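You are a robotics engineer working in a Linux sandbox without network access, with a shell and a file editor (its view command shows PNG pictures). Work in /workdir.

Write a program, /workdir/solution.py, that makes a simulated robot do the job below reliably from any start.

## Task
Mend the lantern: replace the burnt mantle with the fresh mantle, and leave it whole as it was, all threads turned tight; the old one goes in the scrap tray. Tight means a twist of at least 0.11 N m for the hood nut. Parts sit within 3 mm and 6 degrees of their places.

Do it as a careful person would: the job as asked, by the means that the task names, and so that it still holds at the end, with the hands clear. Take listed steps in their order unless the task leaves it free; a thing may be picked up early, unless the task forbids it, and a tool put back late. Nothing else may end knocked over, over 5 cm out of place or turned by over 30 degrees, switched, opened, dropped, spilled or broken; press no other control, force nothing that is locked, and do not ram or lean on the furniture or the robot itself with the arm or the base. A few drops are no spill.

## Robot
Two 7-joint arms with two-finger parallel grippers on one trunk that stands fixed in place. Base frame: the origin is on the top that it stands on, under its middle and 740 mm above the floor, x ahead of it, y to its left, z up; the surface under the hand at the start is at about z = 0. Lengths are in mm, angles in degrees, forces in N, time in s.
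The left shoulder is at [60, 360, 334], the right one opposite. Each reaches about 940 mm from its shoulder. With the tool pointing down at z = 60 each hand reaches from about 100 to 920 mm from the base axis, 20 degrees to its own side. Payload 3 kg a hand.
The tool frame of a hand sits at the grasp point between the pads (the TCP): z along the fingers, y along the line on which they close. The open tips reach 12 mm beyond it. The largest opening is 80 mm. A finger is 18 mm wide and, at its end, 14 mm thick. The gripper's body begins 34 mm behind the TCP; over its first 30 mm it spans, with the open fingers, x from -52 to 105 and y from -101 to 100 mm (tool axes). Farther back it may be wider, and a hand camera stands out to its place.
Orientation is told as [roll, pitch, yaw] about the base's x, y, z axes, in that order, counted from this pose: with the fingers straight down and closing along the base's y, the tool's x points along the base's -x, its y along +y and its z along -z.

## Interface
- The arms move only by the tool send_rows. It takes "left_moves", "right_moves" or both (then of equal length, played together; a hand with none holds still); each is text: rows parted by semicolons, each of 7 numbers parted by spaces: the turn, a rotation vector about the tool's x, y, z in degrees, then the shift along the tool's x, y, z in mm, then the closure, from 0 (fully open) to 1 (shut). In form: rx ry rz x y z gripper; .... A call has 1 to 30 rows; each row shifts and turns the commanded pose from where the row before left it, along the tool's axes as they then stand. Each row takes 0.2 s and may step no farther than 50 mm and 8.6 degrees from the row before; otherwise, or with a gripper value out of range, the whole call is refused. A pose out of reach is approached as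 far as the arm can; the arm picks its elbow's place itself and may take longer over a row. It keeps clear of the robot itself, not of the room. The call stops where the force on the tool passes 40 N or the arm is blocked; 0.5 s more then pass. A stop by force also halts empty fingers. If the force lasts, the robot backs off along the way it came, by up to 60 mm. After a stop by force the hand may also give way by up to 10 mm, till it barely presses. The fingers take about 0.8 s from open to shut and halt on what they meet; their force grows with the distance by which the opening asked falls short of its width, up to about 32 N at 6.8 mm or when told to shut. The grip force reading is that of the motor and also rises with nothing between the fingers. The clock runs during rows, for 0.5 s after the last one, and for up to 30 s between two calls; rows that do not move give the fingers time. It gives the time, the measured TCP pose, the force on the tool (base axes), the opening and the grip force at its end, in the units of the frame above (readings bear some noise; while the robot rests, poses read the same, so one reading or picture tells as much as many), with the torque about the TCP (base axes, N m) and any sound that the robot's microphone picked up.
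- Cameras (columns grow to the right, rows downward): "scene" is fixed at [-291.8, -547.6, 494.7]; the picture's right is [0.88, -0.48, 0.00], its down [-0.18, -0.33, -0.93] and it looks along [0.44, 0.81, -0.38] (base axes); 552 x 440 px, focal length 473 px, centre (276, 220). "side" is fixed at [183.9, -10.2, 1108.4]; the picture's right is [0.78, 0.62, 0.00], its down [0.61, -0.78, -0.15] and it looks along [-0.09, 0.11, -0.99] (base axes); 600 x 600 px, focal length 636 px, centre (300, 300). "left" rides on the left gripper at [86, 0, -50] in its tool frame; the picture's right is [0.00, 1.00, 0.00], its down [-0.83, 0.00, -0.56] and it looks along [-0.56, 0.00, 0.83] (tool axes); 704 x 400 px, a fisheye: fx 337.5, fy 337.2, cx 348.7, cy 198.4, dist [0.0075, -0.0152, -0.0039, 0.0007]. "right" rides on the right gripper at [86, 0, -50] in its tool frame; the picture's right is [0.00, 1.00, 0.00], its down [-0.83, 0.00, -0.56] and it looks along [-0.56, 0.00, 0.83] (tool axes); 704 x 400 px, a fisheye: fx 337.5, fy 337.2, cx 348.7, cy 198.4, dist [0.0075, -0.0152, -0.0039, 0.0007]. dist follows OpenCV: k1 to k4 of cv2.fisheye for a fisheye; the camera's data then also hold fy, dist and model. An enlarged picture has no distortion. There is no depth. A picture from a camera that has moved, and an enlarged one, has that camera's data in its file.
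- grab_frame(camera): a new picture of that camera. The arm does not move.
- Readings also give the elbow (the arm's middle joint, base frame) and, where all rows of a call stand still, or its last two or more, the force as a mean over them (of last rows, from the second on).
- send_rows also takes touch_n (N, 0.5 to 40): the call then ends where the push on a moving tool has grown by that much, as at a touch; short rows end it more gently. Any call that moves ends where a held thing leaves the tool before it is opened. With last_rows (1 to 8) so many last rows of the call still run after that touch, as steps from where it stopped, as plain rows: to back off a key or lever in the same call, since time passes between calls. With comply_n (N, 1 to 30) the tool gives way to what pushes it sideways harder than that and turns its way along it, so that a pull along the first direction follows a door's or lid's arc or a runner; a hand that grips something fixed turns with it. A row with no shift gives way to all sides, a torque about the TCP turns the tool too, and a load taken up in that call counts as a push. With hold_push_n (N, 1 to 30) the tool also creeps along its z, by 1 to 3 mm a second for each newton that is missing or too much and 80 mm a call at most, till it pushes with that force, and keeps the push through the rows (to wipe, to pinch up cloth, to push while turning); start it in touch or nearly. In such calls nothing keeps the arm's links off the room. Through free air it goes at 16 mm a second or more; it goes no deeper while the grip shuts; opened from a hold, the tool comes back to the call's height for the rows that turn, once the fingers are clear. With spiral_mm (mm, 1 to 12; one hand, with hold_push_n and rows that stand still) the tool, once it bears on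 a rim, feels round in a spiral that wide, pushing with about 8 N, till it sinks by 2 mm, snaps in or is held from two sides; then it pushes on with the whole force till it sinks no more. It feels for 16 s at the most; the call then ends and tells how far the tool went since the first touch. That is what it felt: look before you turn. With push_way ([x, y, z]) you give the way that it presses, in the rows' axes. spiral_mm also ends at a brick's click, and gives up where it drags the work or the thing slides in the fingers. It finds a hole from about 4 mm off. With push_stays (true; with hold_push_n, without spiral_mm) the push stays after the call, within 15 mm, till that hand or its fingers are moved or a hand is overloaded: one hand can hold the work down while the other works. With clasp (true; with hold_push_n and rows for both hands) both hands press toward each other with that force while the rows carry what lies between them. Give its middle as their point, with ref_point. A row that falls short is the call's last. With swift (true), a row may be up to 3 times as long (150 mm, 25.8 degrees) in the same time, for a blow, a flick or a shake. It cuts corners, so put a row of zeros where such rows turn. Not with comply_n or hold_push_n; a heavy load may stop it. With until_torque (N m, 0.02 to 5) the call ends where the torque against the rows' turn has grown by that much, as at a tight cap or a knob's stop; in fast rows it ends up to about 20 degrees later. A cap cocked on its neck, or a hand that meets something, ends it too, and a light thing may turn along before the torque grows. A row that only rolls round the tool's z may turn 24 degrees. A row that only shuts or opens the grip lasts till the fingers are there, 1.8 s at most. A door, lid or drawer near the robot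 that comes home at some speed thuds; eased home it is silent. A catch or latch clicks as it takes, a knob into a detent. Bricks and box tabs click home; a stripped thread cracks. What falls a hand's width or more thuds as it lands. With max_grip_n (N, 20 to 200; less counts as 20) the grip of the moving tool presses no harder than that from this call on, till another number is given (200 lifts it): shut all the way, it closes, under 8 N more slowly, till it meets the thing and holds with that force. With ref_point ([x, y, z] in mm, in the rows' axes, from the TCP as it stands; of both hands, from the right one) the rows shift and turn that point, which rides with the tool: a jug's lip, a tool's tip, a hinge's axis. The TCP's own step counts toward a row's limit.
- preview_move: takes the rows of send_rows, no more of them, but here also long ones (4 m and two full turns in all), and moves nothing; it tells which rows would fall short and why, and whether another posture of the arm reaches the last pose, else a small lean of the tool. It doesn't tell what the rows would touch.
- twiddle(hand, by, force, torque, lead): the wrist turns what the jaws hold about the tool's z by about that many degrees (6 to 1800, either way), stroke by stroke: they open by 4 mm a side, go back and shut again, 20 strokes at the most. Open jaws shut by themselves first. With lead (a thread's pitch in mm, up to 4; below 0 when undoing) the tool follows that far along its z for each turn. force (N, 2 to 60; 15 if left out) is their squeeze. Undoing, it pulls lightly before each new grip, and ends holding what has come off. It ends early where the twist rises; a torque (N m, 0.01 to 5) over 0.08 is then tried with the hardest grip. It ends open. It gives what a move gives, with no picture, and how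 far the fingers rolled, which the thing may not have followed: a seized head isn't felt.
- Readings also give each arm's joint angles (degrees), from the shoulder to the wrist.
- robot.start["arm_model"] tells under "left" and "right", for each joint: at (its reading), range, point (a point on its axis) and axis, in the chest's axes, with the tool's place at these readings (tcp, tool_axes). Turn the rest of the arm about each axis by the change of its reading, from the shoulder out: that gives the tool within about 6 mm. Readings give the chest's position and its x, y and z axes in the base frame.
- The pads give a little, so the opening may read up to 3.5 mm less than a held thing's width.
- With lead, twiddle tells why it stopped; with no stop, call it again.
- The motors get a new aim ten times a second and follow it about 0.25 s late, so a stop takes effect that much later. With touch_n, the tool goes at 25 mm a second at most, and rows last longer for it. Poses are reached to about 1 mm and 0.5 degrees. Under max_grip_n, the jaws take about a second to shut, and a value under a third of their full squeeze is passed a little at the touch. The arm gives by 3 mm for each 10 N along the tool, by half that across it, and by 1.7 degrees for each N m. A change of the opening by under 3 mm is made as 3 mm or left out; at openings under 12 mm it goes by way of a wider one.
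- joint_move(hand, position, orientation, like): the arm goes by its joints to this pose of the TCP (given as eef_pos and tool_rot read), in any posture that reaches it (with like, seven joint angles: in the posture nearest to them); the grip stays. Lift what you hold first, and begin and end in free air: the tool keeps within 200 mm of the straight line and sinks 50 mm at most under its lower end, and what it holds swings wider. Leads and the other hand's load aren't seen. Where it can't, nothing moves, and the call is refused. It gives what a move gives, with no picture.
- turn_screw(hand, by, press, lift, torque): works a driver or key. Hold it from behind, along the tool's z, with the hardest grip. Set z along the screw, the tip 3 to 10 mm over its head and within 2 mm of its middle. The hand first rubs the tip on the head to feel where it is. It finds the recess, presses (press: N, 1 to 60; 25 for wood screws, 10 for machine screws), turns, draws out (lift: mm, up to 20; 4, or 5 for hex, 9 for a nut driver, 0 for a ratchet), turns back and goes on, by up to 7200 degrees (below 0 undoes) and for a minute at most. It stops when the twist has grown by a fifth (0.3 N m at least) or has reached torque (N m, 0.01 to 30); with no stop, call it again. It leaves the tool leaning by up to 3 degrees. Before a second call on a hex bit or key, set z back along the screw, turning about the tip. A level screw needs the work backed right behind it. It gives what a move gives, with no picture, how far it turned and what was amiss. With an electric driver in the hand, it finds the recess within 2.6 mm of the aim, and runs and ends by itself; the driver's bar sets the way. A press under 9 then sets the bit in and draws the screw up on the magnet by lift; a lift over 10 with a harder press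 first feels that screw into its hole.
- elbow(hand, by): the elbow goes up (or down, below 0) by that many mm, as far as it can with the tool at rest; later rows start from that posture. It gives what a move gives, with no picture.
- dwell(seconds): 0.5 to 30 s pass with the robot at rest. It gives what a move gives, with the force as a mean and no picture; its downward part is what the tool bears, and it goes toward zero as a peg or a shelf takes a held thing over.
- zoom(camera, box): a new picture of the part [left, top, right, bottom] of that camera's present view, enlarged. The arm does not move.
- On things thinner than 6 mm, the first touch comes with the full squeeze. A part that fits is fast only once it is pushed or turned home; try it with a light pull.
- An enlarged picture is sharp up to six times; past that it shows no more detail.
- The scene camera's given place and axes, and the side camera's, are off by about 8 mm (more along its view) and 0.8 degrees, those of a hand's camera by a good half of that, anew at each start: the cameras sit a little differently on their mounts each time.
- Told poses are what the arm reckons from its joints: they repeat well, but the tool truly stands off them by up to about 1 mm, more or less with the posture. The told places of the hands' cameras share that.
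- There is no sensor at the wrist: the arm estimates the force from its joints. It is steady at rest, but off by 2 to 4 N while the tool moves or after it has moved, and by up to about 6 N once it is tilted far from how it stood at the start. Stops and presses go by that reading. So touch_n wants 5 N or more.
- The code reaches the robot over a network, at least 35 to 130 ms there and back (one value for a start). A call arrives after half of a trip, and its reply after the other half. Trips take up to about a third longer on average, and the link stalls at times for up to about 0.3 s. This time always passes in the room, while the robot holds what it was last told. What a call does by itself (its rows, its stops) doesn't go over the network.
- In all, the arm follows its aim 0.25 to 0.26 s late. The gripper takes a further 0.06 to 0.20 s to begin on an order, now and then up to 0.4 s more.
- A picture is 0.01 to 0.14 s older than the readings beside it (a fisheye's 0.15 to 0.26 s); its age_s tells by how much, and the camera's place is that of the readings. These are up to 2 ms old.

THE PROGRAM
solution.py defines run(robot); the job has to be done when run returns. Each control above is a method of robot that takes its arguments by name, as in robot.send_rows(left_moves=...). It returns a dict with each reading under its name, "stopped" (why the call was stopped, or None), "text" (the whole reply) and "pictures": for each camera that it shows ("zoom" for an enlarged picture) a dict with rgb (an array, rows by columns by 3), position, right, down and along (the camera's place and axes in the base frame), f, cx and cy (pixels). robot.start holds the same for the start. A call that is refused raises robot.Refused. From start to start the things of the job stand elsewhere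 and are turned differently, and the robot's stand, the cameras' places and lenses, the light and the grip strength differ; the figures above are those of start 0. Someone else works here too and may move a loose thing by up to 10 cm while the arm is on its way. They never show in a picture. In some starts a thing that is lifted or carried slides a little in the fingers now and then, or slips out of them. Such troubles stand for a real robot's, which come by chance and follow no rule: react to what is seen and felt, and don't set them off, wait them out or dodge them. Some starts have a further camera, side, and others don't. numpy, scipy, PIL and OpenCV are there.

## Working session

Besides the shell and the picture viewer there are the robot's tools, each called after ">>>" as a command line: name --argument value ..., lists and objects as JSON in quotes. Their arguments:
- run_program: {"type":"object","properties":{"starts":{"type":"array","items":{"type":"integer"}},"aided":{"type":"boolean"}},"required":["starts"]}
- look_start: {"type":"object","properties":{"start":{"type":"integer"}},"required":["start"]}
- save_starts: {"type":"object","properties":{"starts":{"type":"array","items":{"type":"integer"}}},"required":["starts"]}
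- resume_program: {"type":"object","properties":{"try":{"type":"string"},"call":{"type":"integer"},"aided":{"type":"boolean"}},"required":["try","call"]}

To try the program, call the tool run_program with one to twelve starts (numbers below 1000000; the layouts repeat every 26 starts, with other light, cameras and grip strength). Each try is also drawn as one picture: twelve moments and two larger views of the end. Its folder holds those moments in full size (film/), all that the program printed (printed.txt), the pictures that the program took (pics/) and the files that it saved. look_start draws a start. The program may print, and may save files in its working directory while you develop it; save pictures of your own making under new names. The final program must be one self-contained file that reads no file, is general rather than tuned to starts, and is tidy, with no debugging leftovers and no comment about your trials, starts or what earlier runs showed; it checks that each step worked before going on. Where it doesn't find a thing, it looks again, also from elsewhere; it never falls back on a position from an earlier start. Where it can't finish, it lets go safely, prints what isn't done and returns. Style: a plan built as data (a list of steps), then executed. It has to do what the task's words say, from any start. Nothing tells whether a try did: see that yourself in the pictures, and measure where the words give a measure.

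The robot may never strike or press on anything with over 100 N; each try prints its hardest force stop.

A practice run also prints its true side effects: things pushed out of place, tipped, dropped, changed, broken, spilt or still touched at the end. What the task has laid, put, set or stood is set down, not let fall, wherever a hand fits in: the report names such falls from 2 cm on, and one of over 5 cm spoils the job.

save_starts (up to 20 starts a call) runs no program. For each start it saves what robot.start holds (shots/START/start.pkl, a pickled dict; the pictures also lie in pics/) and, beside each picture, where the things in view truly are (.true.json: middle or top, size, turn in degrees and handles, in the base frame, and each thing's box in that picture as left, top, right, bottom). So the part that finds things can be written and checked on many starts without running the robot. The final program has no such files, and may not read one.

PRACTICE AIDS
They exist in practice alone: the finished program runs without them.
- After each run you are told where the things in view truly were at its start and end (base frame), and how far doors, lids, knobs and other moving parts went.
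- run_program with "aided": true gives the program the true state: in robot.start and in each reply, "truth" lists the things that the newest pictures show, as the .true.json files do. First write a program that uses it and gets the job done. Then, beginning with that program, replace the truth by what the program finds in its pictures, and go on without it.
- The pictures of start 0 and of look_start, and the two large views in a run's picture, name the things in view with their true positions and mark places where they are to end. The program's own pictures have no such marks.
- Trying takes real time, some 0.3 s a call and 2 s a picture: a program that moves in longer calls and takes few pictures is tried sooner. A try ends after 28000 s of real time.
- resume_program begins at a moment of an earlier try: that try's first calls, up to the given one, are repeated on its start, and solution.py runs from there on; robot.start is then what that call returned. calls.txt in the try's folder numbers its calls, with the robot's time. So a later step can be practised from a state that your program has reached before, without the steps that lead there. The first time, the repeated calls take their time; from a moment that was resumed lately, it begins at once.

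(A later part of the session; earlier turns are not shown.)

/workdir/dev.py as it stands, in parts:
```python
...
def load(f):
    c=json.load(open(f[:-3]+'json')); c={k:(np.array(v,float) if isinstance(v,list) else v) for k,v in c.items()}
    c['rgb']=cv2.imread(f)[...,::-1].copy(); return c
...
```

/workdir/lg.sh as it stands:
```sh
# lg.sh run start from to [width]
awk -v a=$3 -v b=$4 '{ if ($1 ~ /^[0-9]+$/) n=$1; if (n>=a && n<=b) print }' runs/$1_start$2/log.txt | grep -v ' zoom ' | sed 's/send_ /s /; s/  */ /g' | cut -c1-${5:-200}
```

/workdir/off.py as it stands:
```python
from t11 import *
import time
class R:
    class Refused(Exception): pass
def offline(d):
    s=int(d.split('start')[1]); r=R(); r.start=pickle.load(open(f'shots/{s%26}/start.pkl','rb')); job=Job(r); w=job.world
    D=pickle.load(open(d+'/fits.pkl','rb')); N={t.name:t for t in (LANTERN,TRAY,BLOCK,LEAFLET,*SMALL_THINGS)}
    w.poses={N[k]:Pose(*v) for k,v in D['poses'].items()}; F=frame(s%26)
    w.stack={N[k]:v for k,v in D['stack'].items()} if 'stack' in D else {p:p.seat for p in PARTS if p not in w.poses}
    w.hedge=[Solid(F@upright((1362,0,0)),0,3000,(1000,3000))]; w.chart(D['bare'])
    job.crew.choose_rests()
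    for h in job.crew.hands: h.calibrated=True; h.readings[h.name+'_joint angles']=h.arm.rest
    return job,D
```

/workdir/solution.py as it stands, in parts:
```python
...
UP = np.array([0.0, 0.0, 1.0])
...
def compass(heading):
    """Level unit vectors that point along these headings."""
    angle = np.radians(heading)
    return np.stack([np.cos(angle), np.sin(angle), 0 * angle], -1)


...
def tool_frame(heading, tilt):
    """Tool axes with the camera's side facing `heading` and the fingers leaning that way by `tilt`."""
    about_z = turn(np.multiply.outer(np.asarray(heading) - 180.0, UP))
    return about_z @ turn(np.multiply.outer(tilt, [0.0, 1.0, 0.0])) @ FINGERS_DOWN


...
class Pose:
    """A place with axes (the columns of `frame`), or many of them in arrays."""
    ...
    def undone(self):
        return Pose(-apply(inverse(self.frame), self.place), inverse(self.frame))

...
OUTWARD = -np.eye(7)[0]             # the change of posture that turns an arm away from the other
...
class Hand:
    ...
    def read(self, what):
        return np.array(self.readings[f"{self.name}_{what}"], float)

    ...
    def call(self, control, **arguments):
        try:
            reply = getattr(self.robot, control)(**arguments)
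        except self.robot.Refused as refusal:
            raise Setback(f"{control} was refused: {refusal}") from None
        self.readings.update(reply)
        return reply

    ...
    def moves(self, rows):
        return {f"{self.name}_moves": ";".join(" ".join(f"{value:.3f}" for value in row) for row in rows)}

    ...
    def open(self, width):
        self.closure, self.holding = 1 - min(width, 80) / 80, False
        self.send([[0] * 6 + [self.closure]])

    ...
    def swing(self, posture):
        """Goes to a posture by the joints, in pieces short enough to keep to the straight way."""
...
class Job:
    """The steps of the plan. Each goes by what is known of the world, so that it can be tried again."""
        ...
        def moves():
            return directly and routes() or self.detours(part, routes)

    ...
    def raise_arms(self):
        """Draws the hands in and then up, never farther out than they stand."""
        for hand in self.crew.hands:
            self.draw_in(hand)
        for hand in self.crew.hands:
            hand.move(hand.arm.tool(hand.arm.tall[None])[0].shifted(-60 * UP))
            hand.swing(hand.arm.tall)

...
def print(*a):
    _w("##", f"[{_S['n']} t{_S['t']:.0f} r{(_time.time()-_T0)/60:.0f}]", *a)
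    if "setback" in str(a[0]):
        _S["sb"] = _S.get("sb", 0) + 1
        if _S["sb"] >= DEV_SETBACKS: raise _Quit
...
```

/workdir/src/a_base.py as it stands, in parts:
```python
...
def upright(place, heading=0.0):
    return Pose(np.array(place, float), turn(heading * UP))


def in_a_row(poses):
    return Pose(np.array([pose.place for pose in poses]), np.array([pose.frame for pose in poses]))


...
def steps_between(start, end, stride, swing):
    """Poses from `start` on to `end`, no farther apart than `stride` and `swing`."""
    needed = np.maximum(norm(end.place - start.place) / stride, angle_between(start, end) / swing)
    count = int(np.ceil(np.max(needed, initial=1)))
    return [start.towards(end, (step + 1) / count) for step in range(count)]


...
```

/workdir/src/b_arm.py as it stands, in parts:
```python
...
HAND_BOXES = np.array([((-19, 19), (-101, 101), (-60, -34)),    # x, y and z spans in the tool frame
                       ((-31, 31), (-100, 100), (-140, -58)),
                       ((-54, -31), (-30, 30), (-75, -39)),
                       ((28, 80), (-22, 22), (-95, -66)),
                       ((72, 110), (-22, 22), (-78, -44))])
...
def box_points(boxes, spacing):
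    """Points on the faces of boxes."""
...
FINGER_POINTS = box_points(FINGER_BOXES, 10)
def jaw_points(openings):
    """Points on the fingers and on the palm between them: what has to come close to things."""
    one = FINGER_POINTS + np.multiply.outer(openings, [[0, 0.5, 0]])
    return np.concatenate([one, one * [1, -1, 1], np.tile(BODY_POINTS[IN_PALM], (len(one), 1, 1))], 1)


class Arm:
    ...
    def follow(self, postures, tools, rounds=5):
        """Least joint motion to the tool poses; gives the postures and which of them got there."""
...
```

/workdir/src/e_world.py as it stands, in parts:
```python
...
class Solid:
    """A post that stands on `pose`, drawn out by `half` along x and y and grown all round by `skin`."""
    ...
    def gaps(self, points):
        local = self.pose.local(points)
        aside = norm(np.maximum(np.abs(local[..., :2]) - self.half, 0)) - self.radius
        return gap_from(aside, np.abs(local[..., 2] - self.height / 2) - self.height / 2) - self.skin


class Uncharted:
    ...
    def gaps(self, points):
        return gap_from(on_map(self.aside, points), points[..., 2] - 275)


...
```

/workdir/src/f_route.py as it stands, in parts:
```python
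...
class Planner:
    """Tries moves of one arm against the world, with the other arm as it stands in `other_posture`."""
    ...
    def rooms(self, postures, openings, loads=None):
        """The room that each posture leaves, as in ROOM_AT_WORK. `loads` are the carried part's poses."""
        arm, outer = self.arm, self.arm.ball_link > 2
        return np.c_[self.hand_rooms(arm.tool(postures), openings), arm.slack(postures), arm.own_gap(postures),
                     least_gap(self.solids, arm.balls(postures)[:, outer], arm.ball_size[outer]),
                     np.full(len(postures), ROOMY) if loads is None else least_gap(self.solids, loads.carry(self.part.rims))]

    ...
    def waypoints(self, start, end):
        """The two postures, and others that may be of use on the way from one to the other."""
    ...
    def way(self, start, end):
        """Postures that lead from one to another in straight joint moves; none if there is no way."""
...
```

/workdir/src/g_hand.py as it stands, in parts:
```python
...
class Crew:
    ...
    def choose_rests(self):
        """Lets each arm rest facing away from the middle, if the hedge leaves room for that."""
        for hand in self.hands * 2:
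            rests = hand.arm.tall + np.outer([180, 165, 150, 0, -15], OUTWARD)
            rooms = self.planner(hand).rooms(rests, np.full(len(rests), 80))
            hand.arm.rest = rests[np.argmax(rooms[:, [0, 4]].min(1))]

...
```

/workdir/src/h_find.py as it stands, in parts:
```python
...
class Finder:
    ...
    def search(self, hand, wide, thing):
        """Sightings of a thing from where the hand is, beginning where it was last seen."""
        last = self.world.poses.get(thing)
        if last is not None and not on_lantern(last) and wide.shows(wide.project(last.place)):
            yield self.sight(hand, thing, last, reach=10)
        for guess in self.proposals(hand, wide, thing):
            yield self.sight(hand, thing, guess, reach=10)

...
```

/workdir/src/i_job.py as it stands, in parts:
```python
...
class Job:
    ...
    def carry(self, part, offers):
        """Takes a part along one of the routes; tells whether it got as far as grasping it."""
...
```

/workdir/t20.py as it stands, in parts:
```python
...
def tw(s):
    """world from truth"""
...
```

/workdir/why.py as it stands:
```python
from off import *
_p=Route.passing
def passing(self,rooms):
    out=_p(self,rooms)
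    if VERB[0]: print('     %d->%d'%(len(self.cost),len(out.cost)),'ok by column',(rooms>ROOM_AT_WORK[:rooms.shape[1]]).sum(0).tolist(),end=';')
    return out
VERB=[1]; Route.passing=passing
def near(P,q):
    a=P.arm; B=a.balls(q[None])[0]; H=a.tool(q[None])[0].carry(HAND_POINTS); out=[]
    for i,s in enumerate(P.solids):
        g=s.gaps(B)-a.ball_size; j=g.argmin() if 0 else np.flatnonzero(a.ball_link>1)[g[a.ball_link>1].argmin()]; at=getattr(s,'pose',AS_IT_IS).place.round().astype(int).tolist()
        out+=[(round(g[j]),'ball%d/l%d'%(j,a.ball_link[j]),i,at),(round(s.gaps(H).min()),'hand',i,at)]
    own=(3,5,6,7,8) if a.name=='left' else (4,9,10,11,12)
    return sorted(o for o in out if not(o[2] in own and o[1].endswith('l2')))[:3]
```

```bash
cd /workdir && cat src/*.py > solution.py && cat >> solution.py <<'E'

import pickle, re
def run(robot):
    job = Job(robot); job.raise_arms(); L, R = job.crew.hands
    L.swing(L.arm.tall + 180 * OUTWARD)
    R.swing(np.array([50., -20, 5, 133, 2, 67, -20]))
    rng = np.random.default_rng(1); out = []
    for n in range(420):
        if n == 210: R.open(31)
        bearing = rng.uniform(-110, -5)
        if rng.random() < 0.65: h, t = bearing + rng.uniform(-60, 60), rng.uniform(-35, 0)
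        else: h, t = bearing + 180 + rng.uniform(-60, 60), rng.uniform(20, 65)
        if rng.random() < 0.2: h, t = rng.uniform(0, 360), rng.uniform(-10, 30)
        opening = rng.choice([31, 31, 45, 80]); R.closure = 1 - opening / 80
        fr = tool_frame(h, t); z = rng.choice([25, 25, 35, 70])
        at = lambda r: Pose(L.arm.base + r * compass(bearing) + z * UP, fr)
        rows = R.rows([at(260)], 400, 90); first = len(rows)
        step = at(260).undone() @ at(252)
        rows += [[0, 0, 0, *step.place, R.closure]] * 25
        text = R.call("preview_move", **R.moves(rows))["text"]
        out.append(dict(bearing=bearing, h=h, t=t, opening=opening, z=z, first=first, text=text, now=float(R.read("grip_width"))))
    pickle.dump(dict(out=out, q=R.posture, ql=L.posture), open("probe.pkl", "wb"))
    print(out[0]["text"][:600])
E
python3 -c "exec(open('solution.py').read())"
```

```text
(no output)
```

>>> run_program --starts '[0]' --aided true

```text
start 0: the program ran to its end; ended at 77 s after 434 calls; force stops 0; side effects: none; picture: runs/037_start0/film.png
truly, at the start (base frame, mm): fresh mantle middle [82.0, 239.0, 19.0], turned 140.0 degrees; lantern globe middle [190.0, 50.0, 157.0], turned -90.0 degrees; globe guard middle [190.0, 50.0, 158.0], turned -90.0 degrees; lantern hood middle [190.0, 50.0, 198.0], turned -90.0 degrees; hood nut middle [190.0, 50.0, 216.0], turned -90.0 degrees; burnt mantle middle [190.0, 50.0, 159.0], turned -90.0 degrees; scrap tray inside top [176.0, -145.0, 4.0], turned -67.0 degrees; leaflet middle [403.0, 430.0, 133.0], turned -77.0 degrees
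truly, at the end (base frame, mm): fresh mantle middle [82.0, 239.0, 19.0], turned 140.0 degrees; lantern globe middle [190.0, 50.0, 157.0], turned -90.0 degrees; globe guard middle [190.0, 50.0, 158.0], turned -90.0 degrees; lantern hood middle [190.0, 50.0, 198.0], turned -90.0 degrees; hood nut middle [190.0, 50.0, 216.0], turned -90.0 degrees; burnt mantle middle [190.0, 50.0, 159.0], turned -90.0 degrees; scrap tray inside top [176.0, -145.0, 4.0], turned -67.0 degrees; lantern base middle [209.0, 50.0, 113.0], turned -90.0 degrees; scrap tray middle [176.0, -145.0, 15.0], turned -67.0 degrees
right hand would fall short: row 2, 3, 4, 5, 6, 7, 8, 9, 10, 11, 12, 13, 14, 15, 16, 17, 18, 19, 20, 21, 22, 23, 24, 25, 26, 27 (row 2: joint 5 at its end (1 is at the shoulder); short by 13.0 mm and 5.0 degrees; no clear posture reaches the last pose from here)
```

```bash
cd /workdir && cat > t37.py <<'E'
from t20 import *
import re,collections
D=pickle.load(open('runs/037_start0/probe.pkl','rb')); job=tw(0); w=job.world; L,R=job.crew.hands
why=collections.Counter(); data=[]
for o in D['out']:
    m=re.search(r'\(row (\d+): ([^;]*); short by ([\d.]+) mm and ([\d.]+)',o['text'])
    if not m: why['none']+=1; continue
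    row,reason,short,deg=int(m[1]),m[2],float(m[3]),float(m[4]); why[reason[:30]+str(row>o['first'])]+=1
    if 'meet' in reason and row>o['first']:
        o['r']=260-8*(row-o['first'])+short; o['short']=short; o['reason']=reason; o['deg']=deg; data.append(o)
print(why); pickle.dump(data,open('v/guard.pkl','wb'))
bases=[w.bases[i] for i in (0,2,3,4,5)]
balls=[Solid(upright(b),skin=s) for b,s in zip(L.arm.balls(D['ql'][None])[0][:5],L.arm.ball_size)]
for o in sorted(data,key=lambda o:o['bearing'])[::3]:
    tool=Pose(L.arm.base+o['r']*compass(o['bearing'])+o['z']*UP,tool_frame(o['h'],o['t']))
    parts=[box_points([b],6) for b in HAND_BOXES]+[jaw_points(np.array([float(o['opening'])]))[0]]
    G=np.array([[s.gaps(tool.carry(p)).min() for s in bases] for p in parts])
    wr=tool.carry(np.array([[0,0,-d] for d in (150,200,240.)]))
    i,j=np.unravel_index(G.argmin(),G.shape)
    print('b%4.0f dh%4.0f t%3.0f o%d/%d z%d r%.0f short%.0f'%(o['bearing'],(o['h']-o['bearing']+90)%360-90,o['t'],o['opening'],o['now'],o['z'],o['r'],o['short']),G.min(1).round().astype(int),'solid',j,'wrist',round(min(s.gaps(wr).min() for s in bases+balls)-52))
E
OMP_NUM_THREADS=1 python3 t37.py
```

```text
Counter({"the arm would meet the robot'sTrue": 286, "the arm would meet the robot'sFalse": 104, 'the arm would meet the other aTrue': 15, 'the arm is stretchedFalse': 7, 'joint 5 at its end (1 is at thFalse': 3, 'joint 1, 2 at its end (1 is atFalse': 1, "the arm can't take that pose fFalse": 1, 'the arm would meet the other aFalse': 1, 'joint 6 at its end (1 is at thFalse': 1, 'joint 5 at its end (1 is at thTrue': 1})
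b-104 dh -51 t 21 o31/30 z35 r214 short10 [ 31  22  68 121 142  76] solid 3 wrist 43
b -89 dh 115 t 15 o80/30 z35 r187 short7 [24 24 95 86 80 41] solid 2 wrist 81
b -89 dh  -5 t -7 o31/79 z25 r151 short3 [ 56  54  33 114 139  46] solid 2 wrist 47
b -85 dh 158 t 25 o45/30 z25 r173 short9 [ 65  72 117  61  27  56] solid 3 wrist 120
b -84 dh  50 t-22 o31/30 z70 r162 short6 [ 38  37  53 121 145  60] solid 3 wrist 84
b -83 dh -27 t-11 o31/30 z35 r151 short3 [ 35  29  29 111 131  37] solid 2 wrist 55
b -82 dh 168 t 29 o31/79 z35 r167 short11 [ 84  92 121  64  27  57] solid 3 wrist 126
b -80 dh 223 t 59 o31/79 z35 r151 short3 [62 77 99 87 60 39] solid 0 wrist 142
b -79 dh 221 t 35 o80/30 z25 r147 short7 [45 50 97 49 25 32] solid 3 wrist 105
b -78 dh -20 t-18 o80/79 z25 r145 short5 [ 51  49  31 110 130  29] solid 0 wrist 77
b -78 dh -29 t-21 o80/79 z25 r141 short9 [ 36  34  27 103 120  17] solid 0 wrist 78
b -76 dh  10 t-11 o31/30 z25 r150 short10 [ 65  61  34 120 145  52] solid 2 wrist 66
b -75 dh  -3 t-11 o80/79 z70 r148 short8 [ 70  65  39 125 157  62] solid 3 wrist 56
b -75 dh  -2 t-24 o80/79 z25 r136 short4 [ 60  63  34 112 130  34] solid 2 wrist 83
b -74 dh  18 t-22 o45/79 z70 r142 short10 [ 65  65  38 123 151  52] solid 3 wrist 81
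b -73 dh  50 t-17 o31/30 z35 r166 short10 [ 33  31  50 117 143  54] solid 2 wrist 87
b -72 dh  11 t -3 o80/30 z25 r158 short10 [ 66  59  35 118 154  67] solid 2 wrist 44
b -71 dh  -7 t-33 o31/79 z25 r126 short10 [ 57  63  33 104 119  20] solid 0 wrist 93
b -71 dh -50 t-34 o45/30 z25 r144 short4 [ 19  23  39  94 104  21] solid 2 wrist 94
b -70 dh 144 t 36 o31/79 z25 r251 short7 [128 143 188 153 125 135] solid 3 wrist 212
b -70 dh -20 t-11 o31/30 z25 r152 short4 [ 56  55  32 115 137  44] solid 2 wrist 66
b -68 dh  87 t -2 o80/79 z25 r207 short3 [ 36  39  99 121 132  63] solid 1 wrist 84
b -67 dh  38 t-19 o45/79 z25 r143 short3 [ 38  34  26 106 133  40] solid 2 wrist 71
b -67 dh 184 t 64 o45/79 z25 r108 short8 [58 78 73 69 36 12] solid 0 wrist 123
b -65 dh  94 t -1 o31/79 z25 r208 short4 [ 36  39 105 118 123  89] solid 1 wrist 84
b -64 dh -22 t-19 o45/79 z35 r144 short4 [ 59  56  30 116 133  35] solid 2 wrist 80
b -63 dh -42 t-31 o80/79 z25 r139 short7 [ 31  34  32  98 109   9] solid 0 wrist 90
b -62 dh -61 t -4 o31/30 z25 r191 short3 [ 32  26  74 124 138  75] solid 2 wrist 77
b -62 dh 224 t 38 o45/79 z70 r150 short10 [ 50  57 105  60  37  47] solid 4 wrist 108
b -61 dh -15 t-30 o31/30 z35 r132 short8 [ 61  63  33 115 127  31] solid 0 wrist 93
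b -61 dh  22 t -5 o31/30 z70 r157 short9 [ 63  56  36 119 157  64] solid 3 wrist 47
b -60 dh -29 t-24 o31/30 z25 r140 short8 [ 50  50  28 108 124  35] solid 2 wrist 82
b -59 dh  43 t -4 o80/79 z35 r168 short4 [ 40  30  43 114 149  53] solid 2 wrist 54
b -58 dh 190 t 53 o31/30 z25 r126 short10 [ 69  84 101  66  30  36] solid 3 wrist 127
b -57 dh 155 t 55 o80/79 z25 r125 short9 [55 75 78 62 28 11] solid 0 wrist 123
b -56 dh -39 t-18 o31/79 z35 r144 short4 [ 35  33  27 105 122  43] solid 2 wrist 72
b -56 dh -42 t-34 o45/79 z25 r139 short7 [ 37  40  34 101 112  31] solid 0 wrist 94
b -55 dh -13 t -2 o31/79 z70 r159 short3 [ 71  63  40 123 163  71] solid 3 wrist 40
b -55 dh -34 t-24 o31/79 z25 r140 short8 [ 43  43  28 107 121  40] solid 2 wrist 80
b -54 dh -24 t-11 o45/30 z25 r153 short5 [ 56  52  31 116 143  51] solid 2 wrist 69
b -54 dh 142 t 22 o31/30 z25 r165 short9 [ 54  55 108  51  28  64] solid 3 wrist 99
b -53 dh  60 t-26 o31/79 z25 r173 short9 [ 30  31  64 121 141  66] solid 2 wrist 101
b -52 dh  23 t-31 o45/30 z70 r132 short8 [ 58  61  34 116 138  41] solid 3 wrist 84
b -52 dh  14 t-26 o80/30 z35 r137 short5 [ 63  63  34 119 144  47] solid 2 wrist 90
b -51 dh 158 t 59 o45/79 z25 r123 short7 [58 80 82 68 35 24] solid 0 wrist 127
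b -50 dh -55 t -6 o31/30 z70 r182 short10 [ 37  31  68 126 154  74] solid 3 wrist 69
b -49 dh 156 t 41 o31/79 z35 r148 short8 [ 75  82 109  61  27  51] solid 3 wrist 127
b -49 dh 263 t 23 o45/79 z25 r204 short8 [ 35  36 113 114 114  84] solid 2 wrist 97
b -48 dh  46 t-27 o31/30 z70 r146 short6 [ 37  38  40 112 134  47] solid 3 wrist 75
b -47 dh -10 t-11 o45/79 z35 r151 short11 [ 68  62  35 121 156  63] solid 2 wrist 62
b -47 dh  -8 t -4 o45/79 z70 r157 short9 [ 72  66  41 125 163  72] solid 3 wrist 40
b -46 dh 129 t 12 o45/79 z25 r234 short6 [ 87  86 168 113  99 123] solid 2 wrist 139
b -45 dh  37 t-19 o31/30 z25 r144 short4 [ 40  37  27 107 135  45] solid 2 wrist 71
b -45 dh 235 t  8 o31/79 z25 r178 short6 [ 31  24 109  61  55  67] solid 2 wrist 65
b -44 dh -56 t -7 o31/79 z70 r183 short11 [ 37  31  70 126 154  75] solid 3 wrist 67
b -43 dh 191 t 32 o45/79 z35 r164 short8 [ 94  98 135  65  28  74] solid 3 wrist 128
b -41 dh  44 t-13 o31/79 z25 r154 short6 [ 32  26  34 107 136  50] solid 2 wrist 59
b -41 dh  35 t-14 o31/79 z70 r148 short8 [ 47  43  32 113 144  52] solid 3 wrist 51
b -40 dh  48 t 14 o31/30 z25 r208 short4 [ 51  32  74 131 166  88] solid 3 wrist 47
b -39 dh 219 t 60 o31/79 z25 r136 short4 [54 72 91 75 46 34] solid 1 wrist 131
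b -39 dh -35 t -4 o80/30 z35 r155 short7 [ 43  33  28 105 143  48] solid 2 wrist 36
b -38 dh  -1 t -1 o31/30 z70 r158 short10 [ 73  65  41 124 164  73] solid 2 wrist 26
b -37 dh  28 t -9 o31/30 z35 r154 short6 [ 54  47  30 113 148  58] solid 2 wrist 48
b -36 dh  44 t -7 o45/30 z70 r158 short10 [ 36  28  40 111 143  55] solid 3 wrist 40
b -35 dh  -9 t -3 o80/79 z25 r158 short10 [ 67  60  36 119 158  67] solid 2 wrist 35
b -34 dh  34 t-22 o45/79 z25 r140 short8 [ 42  41  26 107 134  38] solid 2 wrist 77
b -33 dh  80 t  1 o31/30 z25 r208 short4 [ 35  37 104 125 141  93] solid 1 wrist 72
b -32 dh 193 t 52 o80/30 z70 r124 short8 [ 70  85 101  67  31  39] solid 4 wrist 127
b -31 dh 151 t 21 o31/30 z25 r175 short11 [ 77  77 131  56  27  78] solid 2 wrist 110
b -30 dh -35 t-14 o31/30 z70 r146 short6 [ 44  40  31 111 141  50] solid 3 wrist 50
b -29 dh 219 t 33 o45/79 z35 r153 short5 [ 53  57 106  52  27  48] solid 3 wrist 109
b -28 dh -25 t-30 o31/30 z25 r134 short10 [ 52  55  29 111 136  38] solid 2 wrist 89
b -27 dh 182 t 27 o80/30 z25 r171 short7 [ 98 102 143  67  30  88] solid 3 wrist 126
b -27 dh  43 t -9 o31/79 z25 r152 short4 [ 29  21  30 102 133  47] solid 2 wrist 43
b -26 dh -58 t 28 o45/30 z25 r221 short9 [ 45  27  90 128 156  94] solid 3 wrist 44
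b -26 dh -33 t -8 o80/79 z70 r151 short3 [ 48  42  31 112 146  49] solid 3 wrist 38
b -25 dh 144 t 41 o31/79 z35 r143 short11 [ 56  63 100  54  25  42] solid 3 wrist 116
b -23 dh  39 t -9 o31/79 z25 r149 short9 [ 33  26  26 102 134  46] solid 2 wrist 40
b -23 dh   6 t-34 o80/79 z35 r124 short8 [ 59  63  33 114 135  39] solid 2 wrist 94
b -22 dh -34 t-13 o80/79 z70 r147 short7 [ 46  41  31 111 143  44] solid 3 wrist 46
b -22 dh 228 t  4 o80/30 z25 r165 short9 [ 28  19 100  39  32  44] solid 2 wrist 38
b -21 dh  37 t-13 o80/79 z70 r147 short7 [ 43  38  31 110 141  42] solid 3 wrist 32
b -20 dh -55 t -8 o31/79 z25 r182 short10 [ 33  27  64 122 149  70] solid 2 wrist 66
b -19 dh 208 t 13 o80/30 z25 r186 short6 [ 82  79 139  56  26  83] solid 2 wrist 87
b -19 dh 196 t 64 o45/79 z70 r121 short5 [72 92 93 83 51 34] solid 2 wrist 139
b -19 dh 219 t 13 o45/79 z25 r174 short10 [ 55  51 119  48  27  71] solid 2 wrist 68
b -18 dh -27 t-35 o31/79 z35 r134 short10 [ 55  60  35 115 134  37] solid 2 wrist 100
b -17 dh 185 t -8 o31/30 z25 r222 short10 [125 110 174  63  33 125] solid 2 wrist 49
b -16 dh -45 t 19 o31/30 z70 r229 short9 [ 76  48  94 150 187 110] solid 4 wrist 12
b -15 dh 246 t -0 o31/30 z35 r197 short9 [ 31  26 117  91  91  83] solid 2 wrist 47
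b -15 dh 141 t 57 o45/79 z35 r147 short7 [ 65  79 103  82  54  41] solid 1 wrist 139
b -13 dh 134 t 30 o31/79 z70 r150 short10 [ 42  44 102  51  33  50] solid 4 wrist 83
b -13 dh  38 t-27 o45/79 z35 r138 short6 [ 38  40  28 107 129  34] solid 2 wrist 75
b -11 dh  -2 t -9 o80/79 z25 r149 short9 [ 64  59  33 119 154  65] solid 2 wrist 39
b -10 dh  34 t 17 o31/79 z70 r193 short5 [ 61  31  53 121 162  79] solid 4 wrist 3
b -10 dh -53 t -8 o80/30 z25 r178 short6 [ 33  26  59 119 148  53] solid 2 wrist 56
b  -9 dh -46 t-33 o31/30 z70 r143 short11 [ 39  43  42 112 130  44] solid 2 wrist 83
b  -8 dh  25 t-28 o31/30 z35 r140 short8 [ 58  60  34 118 141  44] solid 2 wrist 89
b  -8 dh  45 t -8 o31/30 z35 r155 short7 [ 28  21  33 103 135  50] solid 2 wrist 22
b  -7 dh -16 t-33 o31/79 z25 r127 short3 [ 55  60  30 111 134  35] solid 2 wrist 92
b  -6 dh -40 t -2 o80/30 z35 r159 short11 [ 36  25  32 105 142  46] solid 2 wrist 15
```

```bash
cd /workdir && cat > t38.py <<'E'
from t20 import *
data=pickle.load(open('v/guard.pkl','rb')); base=np.array([60,360,0.])
data=[o for o in data if 'robot' in o['reason']]
T=in_a_row([Pose(base+o['r']*compass(o['bearing'])+o['z']*UP,tool_frame(o['h'],o['t'])) for o in data])
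parts=[T.carry(box_points([b],8)) for b in HAND_BOXES]
fing={k:T.carry(jaw_points(np.array([float(o[k]) for o in data]))[:,:2*len(FINGER_POINTS)]) for k in('now','opening')}
def dist(P,x):
    # upright capsule plus a level one
    q=P-base; a=np.hypot(np.hypot(q[...,0]-x[0],q[...,1]),np.maximum(0,np.maximum(x[1]-q[...,2],q[...,2]-300)))
    b=np.sqrt((q[...,0]-np.clip(q[...,0],x[2],x[3]))**2+q[...,1]**2+(q[...,2]-x[4])**2)-x[5]
    return np.minimum(a,b).min(1)
for k in fing:
  best=None
  for seed in range(3):
    def G(x): return np.array([dist(P,x)-m for P,m in zip(parts+[fing[k]],x[6:])]).T
    x0=np.array([0,100,-80,-5,40,10,95,95,100,90,95,95.])+np.random.default_rng(seed).normal(0,4,12)
    f=optimize.least_squares(lambda x:G(x).min(1),x0,loss='cauchy',f_scale=2,max_nfev=40)
    if best is None or f.cost<best.cost: best=f
  g=G(best.x); r=g.min(1); print(k,best.x.round(),round(best.cost),np.percentile(r,[0,2,10,25,50,75,90,95]).round(1),np.bincount(g.argmin(1)))
  for i in np.flatnonzero(g.argmin(1)==5): o=data[i]; print('   b%.0f dh%.0f t%.0f o%d/%d z%d r%.0f'%(o['bearing'],(o['h']-o['bearing']+90)%360-90,o['t'],o['opening'],o['now'],o['z'],o['r']),g[i].round())
  t=in_a_row([Pose(np.array([83.8,211.5,45.9]),tool_frame(145,49))]); print('fail',[round(dist(t.carry(p),best.x)[0]-m) for p,m in zip([box_points([b],8) for b in HAND_BOXES]+[jaw_points(np.array([80.]))[0]],best.x[6:])])
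E
OMP_NUM_THREADS=1 python3 t38.py
```

```text
now [ -1.  94.  21.   2.  60.   0. 101.  92. 100.  91.  92. 105.] 588 [-15.6  -8.   -4.5  -1.9   0.1   1.9   3.9   4.9] [ 70  16 120   0  51  29]
   b-39 dh219 t60 o31/79 z25 r136 [23. 48. 69. 48. 18. -5.]
   b-29 dh40 t-33 o31/79 z25 r136 [  5.  18.  -0.  84. 110.  -2.]
   b-58 dh40 t-33 o31/79 z70 r147 [ 15.  27.  10.  96. 117.   1.]
   b-16 dh-28 t-34 o45/79 z70 r136 [ 23.  35.   4.  95. 116.   0.]
   b-15 dh141 t57 o45/79 z35 r147 [31. 54. 77. 54. 24.  3.]
   b-19 dh196 t64 o45/79 z70 r121 [39. 63. 64. 51. 18. -4.]
   b-7 dh-30 t-31 o31/79 z70 r137 [ 20.  30.   1.  92. 116.  -0.]
   b-79 dh-40 t-32 o31/79 z70 r145 [ 12.  24.   7.  93. 117.   0.]
   b-62 dh224 t38 o45/79 z70 r150 [14. 28. 74. 27.  3.  1.]
   b-36 dh211 t61 o45/79 z25 r128 [29. 54. 68. 46. 14. -5.]
   b-80 dh223 t59 o31/79 z35 r151 [29. 53. 78. 59. 30.  5.]
   b-51 dh158 t59 o45/79 z25 r123 [32. 56. 69. 41.  6. -0.]
   b-13 dh134 t30 o31/79 z70 r150 [ 5. 15. 71. 19. -0. -1.]
   b-19 dh185 t64 o31/79 z35 r112 [31. 58. 63. 45. 11. -2.]
   b-17 dh139 t40 o45/79 z70 r148 [18. 32. 74. 29.  2.  0.]
   b-67 dh184 t64 o45/79 z25 r108 [28. 54. 63. 41.  7. -2.]
   b-56 dh-42 t-34 o45/79 z25 r139 [  6.  18.   3.  87. 112.   0.]
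   b-55 dh203 t62 o31/79 z35 r132 [41. 66. 75. 54. 21.  3.]
   b-28 dh-41 t-31 o45/79 z25 r140 [  7.  18.   2.  87. 113.   2.]
   b-31 dh226 t51 o45/79 z70 r150 [19. 38. 72. 45. 19. -2.]
   b-22 dh168 t57 o80/30 z25 r119 [33. 56. 70. 38.  2.  1.]
   b-48 dh229 t58 o31/30 z70 r139 [10. 32. 58. 43. 18.  2.]
   b-40 dh162 t64 o31/30 z25 r119 [34. 60. 68. 48. 14. -2.]
   b-46 dh189 t57 o45/30 z25 r118 [33. 56. 70. 38.  2.  1.]
   b-51 dh183 t62 o80/30 z35 r121 [40. 65. 72. 50. 16.  3.]
   b-78 dh203 t62 o80/30 z25 r123 [33. 58. 69. 46. 12.  0.]
   b-50 dh185 t65 o80/30 z25 r114 [34. 60. 68. 48. 15. -2.]
   b-62 dh178 t58 o31/30 z25 r115 [32. 56. 69. 38.  3.  1.]
   b-44 dh194 t65 o31/30 z25 r117 [34. 60. 68. 49. 16. -2.]
fail [18, 36, 73, 43, 17, 0]
opening [  0.  83. 152.   3.  61.  -5. 102.  93.  99.  87.  91. 109.] 642 [-15.7  -7.4  -5.   -2.3  -0.1   2.3   4.2   7.2] [ 64  22 124   0  54  22]
   b-39 dh219 t60 o31/79 z25 r136 [25. 47. 73. 51. 17.  5.]
   b-58 dh40 t-33 o31/79 z70 r147 [ 13.  26.  10. 100. 119.  10.]
   b-16 dh-28 t-34 o45/79 z70 r136 [ 21.  34.   3.  98. 118.   1.]
   b-15 dh141 t57 o45/79 z35 r147 [32. 54. 81. 57. 24. 10.]
   b-19 dh196 t64 o45/79 z70 r121 [37. 62. 67. 54. 17. -7.]
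   b-36 dh211 t61 o45/79 z25 r128 [31. 53. 72. 50. 14. -2.]
   b-80 dh223 t59 o31/79 z35 r151 [29. 52. 83. 63. 31. 18.]
   b-51 dh158 t59 o45/79 z25 r123 [34. 55. 74. 44.  6.  0.]
   b-19 dh185 t64 o31/79 z35 r112 [33. 57. 67. 48. 11. -8.]
   b-67 dh184 t64 o45/79 z25 r108 [31. 54. 67. 45.  7. -6.]
   b-55 dh203 t62 o31/79 z35 r132 [42. 65. 79. 58. 21.  5.]
   b-31 dh226 t51 o45/79 z70 r150 [17. 37. 74. 48. 18.  6.]
   b-22 dh168 t57 o80/30 z25 r119 [35. 56. 74. 41.  2.  2.]
   b-65 dh130 t37 o80/30 z35 r144 [-3. 10. 66. 24.  2. -4.]
   b-48 dh229 t58 o31/30 z70 r139 [ 8. 31. 61. 47. 18. -2.]
   b-40 dh162 t64 o31/30 z25 r119 [36. 59. 72. 51. 14. -2.]
   b-46 dh189 t57 o45/30 z25 r118 [35. 55. 74. 41.  2.  1.]
   b-51 dh183 t62 o80/30 z35 r121 [41. 64. 77. 54. 16.  7.]
   b-78 dh203 t62 o80/30 z25 r123 [35. 57. 73. 50. 12. -2.]
   b-50 dh185 t65 o80/30 z25 r114 [37. 60. 72. 52. 15.  1.]
   b-62 dh178 t58 o31/30 z25 r115 [34. 55. 74. 42.  3.  1.]
   b-44 dh194 t65 o31/30 z25 r117 [37. 60. 72. 52. 15. -3.]
fail [16, 36, 77, 46, 17, 0]
```

```bash
cd /workdir && ./lg.sh 036 22 283 312 190; tail -1 runs/036_start22/log.txt | cut -c1-500
```

```text
283 right s t454 r20 {'touch_n': 6} (381.7,149.0,21.7) h190 t2 F (-1.7,0.4,1.8) M (-0.02,-0.14,-0.02) w32.9 q stopped in row 20 (right hand): the force on the tool changed by as much as was 
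284 right s t455 r1 (381.0,148.2,21.8) h190 t2 F (-1.3,0.2,1.3) M (0.02,-0.08,-0.09) w49.8 q 
285 right s t456 r6 (384.3,148.6,87.6) h190 t2 F (-1.0,0.4,0.6) M (-0.06,-0.11,-0.04) w49.8 q 
 fit 286 hood foot (379.5,148.4,0.4) ax (0.00,0.00,1.00) yaw0 moved (-0.5,0.4,0.4) score 0.47 ERR (-0.5,-0.6,0.4) tilt0
 fit 286 hood foot (372.0,144.5,21.3) ax (0.00,-0.00,-1.00) yaw0 moved (-0.0,-1.5,-0.7) score 0.23 ERR (-8.0,-4.5,-0.7) tilt0
## [286 t456 r17] take off the guard
287 right joint t463 r1 (301.0,-16.9,232.6) h240 t40 F (-1.0,2.0,1.4) M (0.02,-0.11,0.10) w49.8 q (65,10,-9,120,-1,90,-4) 
288 right preview_move every row is in reach
 route right of 3 cost 3.40 src (279,-55,129) goal (350,-330,0) open 76 h240 t40 lift 70.0
289 right s t464 r1 (300.8,-16.6,232.5) h240 t40 F (-0.6,1.4,1.4) M (-0.02,-0.05,0.04) w75.9 q 
 fit 290 lantern foot (279.5,-55.4,-0.4) ax (0.00,0.00,1.00) yaw0 moved (0.6,-0.3,-0.4) score 0.41 
291 right s t465 r1 (301.4,-17.4,232.5) h240 t40 F (-0.3,1.4,1.2) M (0.05,0.01,-0.01) w75.9 q 
292 right s t468 r13 {'touch_n': 8} (281.3,-52.9,183.6) h240 t40 F (1.6,0.9,1.9) M (0.22,0.28,-0.09) w75.9 q 
293 right s t470 r1 {'max_grip_n': 20} (281.3,-53.0,183.3) h240 t40 F (1.7,1.1,1.5) M (0.12,0.24,-0.10) w58.9 q 
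294 right s t473 r10 (280.2,-53.6,294.5) h240 t40 F (1.0,0.0,0.0) M (0.02,0.15,-0.01) w58.2 q 
295 right s t474 r12 (310.4,-143.3,221.5) h253 t40 F (0.2,4.1,2.9) M (0.11,0.08,0.09) w58.9 q stopped in row 7 (right hand): the force on the tool passed its limit at 46 N (the readings are 
296 right s t477 r7 (310.9,-144.4,294.1) h253 t40 F (0.9,-0.3,-0.8) M (0.06,0.11,-0.18) w58.8 q 
297 right s t480 r13 (350.2,-381.7,83.0) h270 t40 F (3.7,1.4,0.5) M (0.10,0.37,-0.15) w58.8 q 
298 right s t482 r4 (349.6,-446.9,84.8) h270 t40 F (1.4,1.0,-0.4) M (0.05,0.21,-0.17) w58.8 q 
 fit 299 guard foot (349.3,-448.6,30.4) ax (0.00,0.05,1.00) yaw30 moved (-0.1,0.9,-0.4) score 0.10 ERR (3.5,-19.2,-14.7) tilt64
 fit 299 guard foot (348.9,-436.2,28.8) ax (-0.01,-0.07,1.00) yaw31 moved (-0.6,13.4,-1.9) score 0.10 ERR (2.7,-10.2,-16.2) tilt64
## [299 t482 r18] setback: the guard is not seen in the fingers
300 right s t487 r24 {'touch_n': 6} (349.9,-445.8,45.1) h270 t40 F (2.5,0.8,1.4) M (0.07,0.23,-0.26) w58.9 q stopped in row 16 (right hand): the force on the tool changed by as much as was a
301 right s t488 r1 (349.9,-446.7,45.1) h270 t40 F (2.3,1.1,1.3) M (0.02,0.31,-0.19) w70.8 q 
302 right s t490 r5 (349.8,-417.6,79.0) h270 t40 F (2.1,-0.3,-0.2) M (0.15,0.17,-0.17) w70.8 q 
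303 right joint t492 r1 (349.9,-360.0,148.1) h270 t40 F (1.0,1.1,2.8) M (0.16,0.27,-0.11) w70.8 q (41,-14,-24,166,-55,58,-29) 
304 right joint t493 r1 (349.1,-418.2,279.2) h270 t40 F (1.2,1.1,-0.1) M (-0.03,0.30,-0.20) w70.8 q (33,-42,-22,165,-53,80,-50) 
305 right joint t495 r1 (349.9,-446.4,269.6) h180 t34 F (-2.3,0.1,1.1) M (-0.10,-0.23,-0.02) w70.8 q (-5,-17,-7,145,-8,86,-8) 
 route right of 12 cost 0.11 src (350,-447,270) goal (350,-447,270) open 80 h180 t34 lift 0.0
306 right grab_frame 
 fit 307 guard foot (354.3,-449.0,-0.1) ax (0.00,0.00,1.00) yaw0 moved (0.7,-0.1,-0.1) score 0.09 ERR (1.3,-8.0,-0.1) tilt90
## world {'lantern': '(296.1,-55.3,0.0)', 'scrap tray': '(159.4,93.6,-1.9)', 'mantle block': '(170.5,-301.1,0.8)', 'leaflet': '(-199.7,-344.2,1.9)', 'hood nut': '(319.6,270.0,-0.9)', 'hood': '(379.5,148.4,0.4)', 'guard': '(348.9,-415.5,30.6)', 'burnt mantle': '(167.7,114.6,2.3)'} {'fresh mantle': 140.0, 'globe': 129.0} cpu 1040
```

```bash
cd /workdir && cat t28.py; python3 - <<'E'
import re
for s in (2,18):
    L=open(f'runs/036_start{s}/log.txt').read().split('tighten the nut')[1].split('\n')
    out=[]
    for l in L:
        if 'fit' in l and 'hood nut' in l:
            m=re.search(r'foot \(([-\d.]+),([-\d.]+),([-\d.]+)\).*score ([\d.]+) ERR \([-\d.]+,[-\d.]+,([-\d.]+)',l)
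            if m: out.append('\n  SEEN %.1f true %.1f sc%s\n'%(float(m[3])-209,float(m[3])-float(m[5])-209,m[4]))
        elif 'hold_push' in l and ' r1 ' in l:
            m=re.search(r'M \([-\d.]+,[-\d.]+,([-\d.]+)\) w([\d.]+)',l); out.append('%d/%s '%(round(float(m[1])*100),m[2][1:]))
        elif 'hold_push' in l: out.append('S ')
        elif l.startswith('##'): out.append(l[:60]+'\n')
        if 'put the lantern back' in l: break
    print(s,''.join(out))
E
```

```text
import re,sys,glob,numpy as np
def rows(d):
    step=''
    for l in open(d+'/log.txt'):
        if l.startswith('## ['): step=l.split('] ')[1].strip() if 'setback' not in l else step
        m=re.match(r'(\d+) (\w+) send_ t\d+ r(\d+) (\{.*\})? *\(([^)]*)\) h(\d+) t\d+ F \(([^)]*)\) M \(([^)]*)\) w([\d.]+)',l)
        if m: yield dict(n=int(m[1]),r=int(m[3]),o=m[4] or '',p=eval(m[5]),h=int(m[6]),F=eval(m[7]),M=eval(m[8]),w=float(m[9]),step=step)
if __name__=='__main__':
  for s in (1,5,14,15,20,6,3):
    R=list(rows(f'runs/031_start{s}')); 
    for st in('unscrew','tighten'):
        D=[(a['M'][2]-b['M'][2]) for a,b in zip(R,R[1:]) if st in a['step'] and 'hold_push' in a['o'] and not b['o']]
        print(s,st,' '.join('%d'%round(100*x) for x in D))
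    T=[a for a in R if 'tighten' in a['step'] and 'hold_push' in a['o'] and a['n']<640+(s!=3)*999]
    ang=np.cumsum([120 if a['r']==5 else 8 for a in T]); k=22 if s!=3 else 62
    print('   end angle',ang[-1],'w',' '.join('%d'%round(10*(a['w']-T[0]['w'])) for a in T[-k:]))
    if s==3: print('   M',' '.join('%d'%round(100*a['M'][2]) for a in T[-k:]))
2 
  SEEN 5.8 true 6.0 sc0.59
S S S S S S S S 
  SEEN 3.2 true 3.0 sc0.57
S S S S S S S S 
  SEEN 1.6 true 1.0 sc0.52
12/3.8 2/3.7 -14/3.8 -12/3.7 -11/3.7 -11/3.7 -16/3.7 -2/3.7 5/3.7 -15/3.7 -14/3.7 0/3.7 -3/3.7 -11/3.7 -21/3.7 -12/3.7 -11/3.7 -13/3.7 -27/3.7 -4/3.7 -23/3.7 -24/3.7 -7/3.7 -22/3.7 -4/3.8 8/3.7 -9/3.7 -13/3.7 -5/3.7 -7/3.7 -5/3.7 -10/3.7 -6/3.8 -25/3.7 1/3.7 1/3.7 -15/3.7 -8/3.7 -21/3.7 -9/3.7 -9/3.8 -12/3.7 -18/3.7 -19/3.7 -10/3.7 -10/3.7 1/3.7 3/3.7 9/3.7 3/3.7 -2/3.7 -6/3.7 7/3.9 0/3.9 11/4.2 13/4.2 
  SEEN 1.4 true 0.0 sc0.51
## [822 t1196 r41]   setback: the nut is not tight

  SEEN 1.3 true 0.0 sc0.51
S S 
  SEEN 0.8 true 0.0 sc0.48
11/3.9 23/4.2 13/4.1 27/3.8 37/4.1 32/4.3 10/4.1 31/3.8 3/3.9 18/4.2 7/4.2 20/3.8 27/4.1 17/4.3 -5/4.1 23/3.7 18/3.8 9/4.3 6/4.2 -16/3.8 29/3.9 24/4.3 19/4.2 22/3.8 11/3.8 26/4.2 17/4.3 1/3.8 25/3.8 15/4.2 14/4.3 -3/3.8 14/3.8 11/4.2 22/4.3 -1/3.9 17/3.8 23/4.2 5/4.2 2/3.8 -13/3.8 24/4.1 25/4.2 2/4.1 12/3.8 18/4.1 28/4.2 -6/3.9 12/3.8 16/4.1 0/4.3 3/4.1 21/3.8 27/4.2 16/4.3 -1/3.9 3/3.8 19/4.1 19/4.2 10/4.1 27/3.8 28/4.1 8/4.2 -7/4.1 -6/3.8 26/3.9 13/4.3 -10/4.2 9/3.8 24/4.1 25/4.2 8/4.1 -13/3.8 15/3.8 11/4.3 9/4.3 3/3.8 21/3.9 20/4.2 19/4.2 -3/3.9 16/3.8 0/4.2 16/4.3 7/3.8 32/3.9 20/4.2 18/4.2 -5/4.1 25/3.8 23/4.2 20/4.3 5/3.9 22/3.8 5/4.2 21/4.2 5/4.1 2/3.8 17/4.2 20/4.2 -2/3.9 14/3.8 6/4.2 6/4.2 
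  SEEN 0.6 true 0.0 sc0.47
## [1020 t1378 r47]   setback: the nut is not tight

  SEEN 0.5 true 0.0 sc0.48
S S S 
  SEEN 1.3 true 0.0 sc0.51
1/3.7 3/3.7 -1/3.7 8/3.7 -2/3.7 2/3.7 -21/3.7 6/3.7 -12/3.7 -2/3.7 -8/3.7 1/3.7 6/3.7 -8/3.7 -2/3.7 -18/3.7 14/3.7 2/3.7 7/3.7 -6/3.7 -5/3.7 26/3.7 25/3.7 6/3.7 6/3.7 14/3.7 12/3.7 23/3.7 18/3.7 31/3.7 15/3.9 15/4.3 19/4.3 5/3.9 18/3.8 37/3.7 15/3.9 26/4.2 1/4.2 2/3.8 15/3.8 16/4.2 15/4.2 -17/3.8 24/3.8 13/4.2 7/4.1 5/3.7 17/3.7 28/4.2 16/4.3 8/3.9 27/3.8 11/4.1 8/4.3 
  SEEN 1.1 true 0.0 sc0.51
## [1146 t1503 r51] put the lantern back where it stood

18 
  SEEN 6.5 true 6.0 sc0.57
S S S S S S S S 
  SEEN 3.3 true 3.0 sc0.58
S S S S S S S S 
  SEEN 1.1 true 1.0 sc0.51
14/3.6 33/3.6 32/3.6 4/3.6 38/3.6 17/3.6 34/3.6 25/3.6 12/3.6 19/3.6 6/3.6 33/3.6 1/3.6 8/3.6 13/3.6 23/3.6 16/3.6 15/3.6 25/3.6 10/3.6 23/3.6 28/3.6 21/3.6 8/3.6 5/3.6 12/3.6 25/3.6 9/3.6 2/3.6 29/3.6 11/3.6 13/3.6 -4/3.6 32/3.6 7/3.6 3/3.6 18/3.6 8/3.6 22/3.6 13/3.6 7/3.6 1/3.6 20/3.6 13/3.6 8/3.6 14/3.6 25/3.6 22/3.6 35/3.6 25/3.6 42/3.6 58/3.6 44/4.0 31/4.0 
  SEEN 1.3 true 0.0 sc0.51
## [694 t987 r34]   setback: the nut is not tight

  SEEN 0.9 true 0.0 sc0.51
S 
  SEEN 0.6 true 0.0 sc0.52
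40/3.6 42/4.0 12/4.0 51/3.6 40/3.6 56/4.0 21/4.0 32/3.6 13/3.6 53/4.0 41/4.0 29/3.6 41/3.6 29/4.0 29/4.0 23/3.6 20/3.6 7/4.0 16/4.0 31/3.6 45/3.6 41/4.0 31/4.0 34/3.6 39/3.6 37/4.0 21/4.0 37/3.6 45/3.6 50/4.0 36/4.0 25/3.6 32/3.6 32/4.0 28/4.0 25/3.6 30/3.6 35/4.0 40/4.0 1/3.6 35/3.6 27/4.0 33/4.0 20/3.6 48/3.6 35/4.0 33/4.0 6/3.6 42/3.6 30/4.0 47/4.0 5/4.0 
  SEEN 0.7 true 0.0 sc0.52
## [803 t1086 r37] put the lantern back where it stood
```

```bash
cd /workdir && cat > t39.py <<'E'
from why import *
job,D=offline('runs/036_start12'); w=job.world; w.uncharted.aside=D['aside']; job.crew.choose_rests()
L,Rr=job.crew.hands; a=L.arm; print(a.low,a.high,a.rest,{t.name:p.place.round().tolist() for t,p in w.poses.items()})
q=np.array([[32,55,43,93,-51,37,-163.]]); P=Planner(w,a,Rr.arm,np.array([-115,-12,-4,48,-2,150,2.]))
for p,h in (((320,-329,94),280),((79,-133,97),220),((27,-174,98),220),((39,-164,91),220),((71,-137,266),220)):
    for t in steps_between(a.tool(q),in_a_row([Pose(np.array(p,float),tool_frame(h,14))]),10,5): q,_=a.follow(q,t)
    print(q.round(),P.rooms(q,np.array([70.]))[0].round(),near(P,q[0])[:2])
    if p[2] in(91,266): print('  way',np.round(P.way(q[0],a.rest)),len(P.waypoints(q[0],a.rest)))
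E
OMP_NUM_THREADS=1 python3 t39.py; grep -E 'hedge|route' runs/036_start12/log.txt | tail -9 | cut -c1-150
```

```text
[-164.  -99. -164.    6. -164.  -33. -209.] [164.  99. 164. 174. 164. 179. 119.] [-121.41797627  -12.            0.           48.            0.          150.            0.        ] {'lantern': [181.0, 18.0, 0.0], 'leaflet': [454.0, 202.0, 1.0], 'mantle block': [130.0, 200.0, 0.0], 'scrap tray': [20.0, -195.0, -1.0], 'fresh mantle': [153.0, 255.0, -1.0], 'hood nut': [349.0, 120.0, -1.0], 'hood': [351.0, -29.0, -0.0], 'guard': [261.0, -210.0, -1.0], 'globe': [350.0, -152.0, 0.0], 'burnt mantle': [27.0, -174.0, 3.0]}
[[  34.   56.   43.   89.  -50.   39. -164.]] [ 44.  60.  43. 166.  60.  60.] [(69, 'hand', 38, [95, -352, 267]), (72, 'hand', 30, [261, -210, -1])]
[[  12.   42.   64.  139.  -60.   28. -197.]] [  6.  42.  12. 139.  16.  60.] [(6, 'hand', 1, [-18, 0, 0]), (16, 'ball16/l4', 18, [181, 18, 0])]
[[  24.   45.   61.  131.  -60.   30. -191.]] [ 13.  49.  18. 146.  15.  60.] [(15, 'ball17/l4', 2, [0, 0, 100]), (38, 'hand', 0, [0, 0, 0])]
[[  22.   45.   61.  133.  -61.   29. -192.]] [ 25.  46.  17. 144.  22.  60.] [(22, 'ball17/l4', 2, [0, 0, 100]), (25, 'hand', 0, [0, 0, 0])]
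  way [] 27
[[ -11.   42.  100.  137.  -42.   49. -204.]] [ 24.  60.   5. 140.  52.  60.] [(42, 'hand', 2, [0, 0, 100]), (49, 'hand', 34, [-3, -330, 334])]
  way [] 29
   route right of 11 cost 2.70 src (144,2,129) goal (260,-210,0) open 76 h240 t40 lift 150.0
   route right of 11 cost 2.30 src (144,3,129) goal (350,-150,0) open 64 h240 t42 lift 245.0
   route right of 12 cost 0.53 src (143,3,0) goal (181,16,0) open 40 h350 t0 lift 0.0
   route right of 1 cost 3.64 src (182,17,140) goal (380,-360,0) open 40 h240 t40 lift 70.0
   route left of 1 cost 2.30 src (380,-360,-3) goal (380,-270,0) open 40 h310 t21 lift 70.0
   route left of 1 cost 2.42 src (380,-270,-1) goal (320,-330,0) open 40 h320 t7 lift 30.0
   route left of 1 cost 2.19 src (320,-330,-0) goal (380,-270,0) open 40 h290 t7 lift 30.0
   route left of 1 cost 2.35 src (380,-270,-1) goal (320,-330,0) open 40 h320 t7 lift 70.0
   route left of 1 cost 5.32 src (320,-330,-0) goal (29,-175,3) open 40 h280 t14 lift 70.0
```

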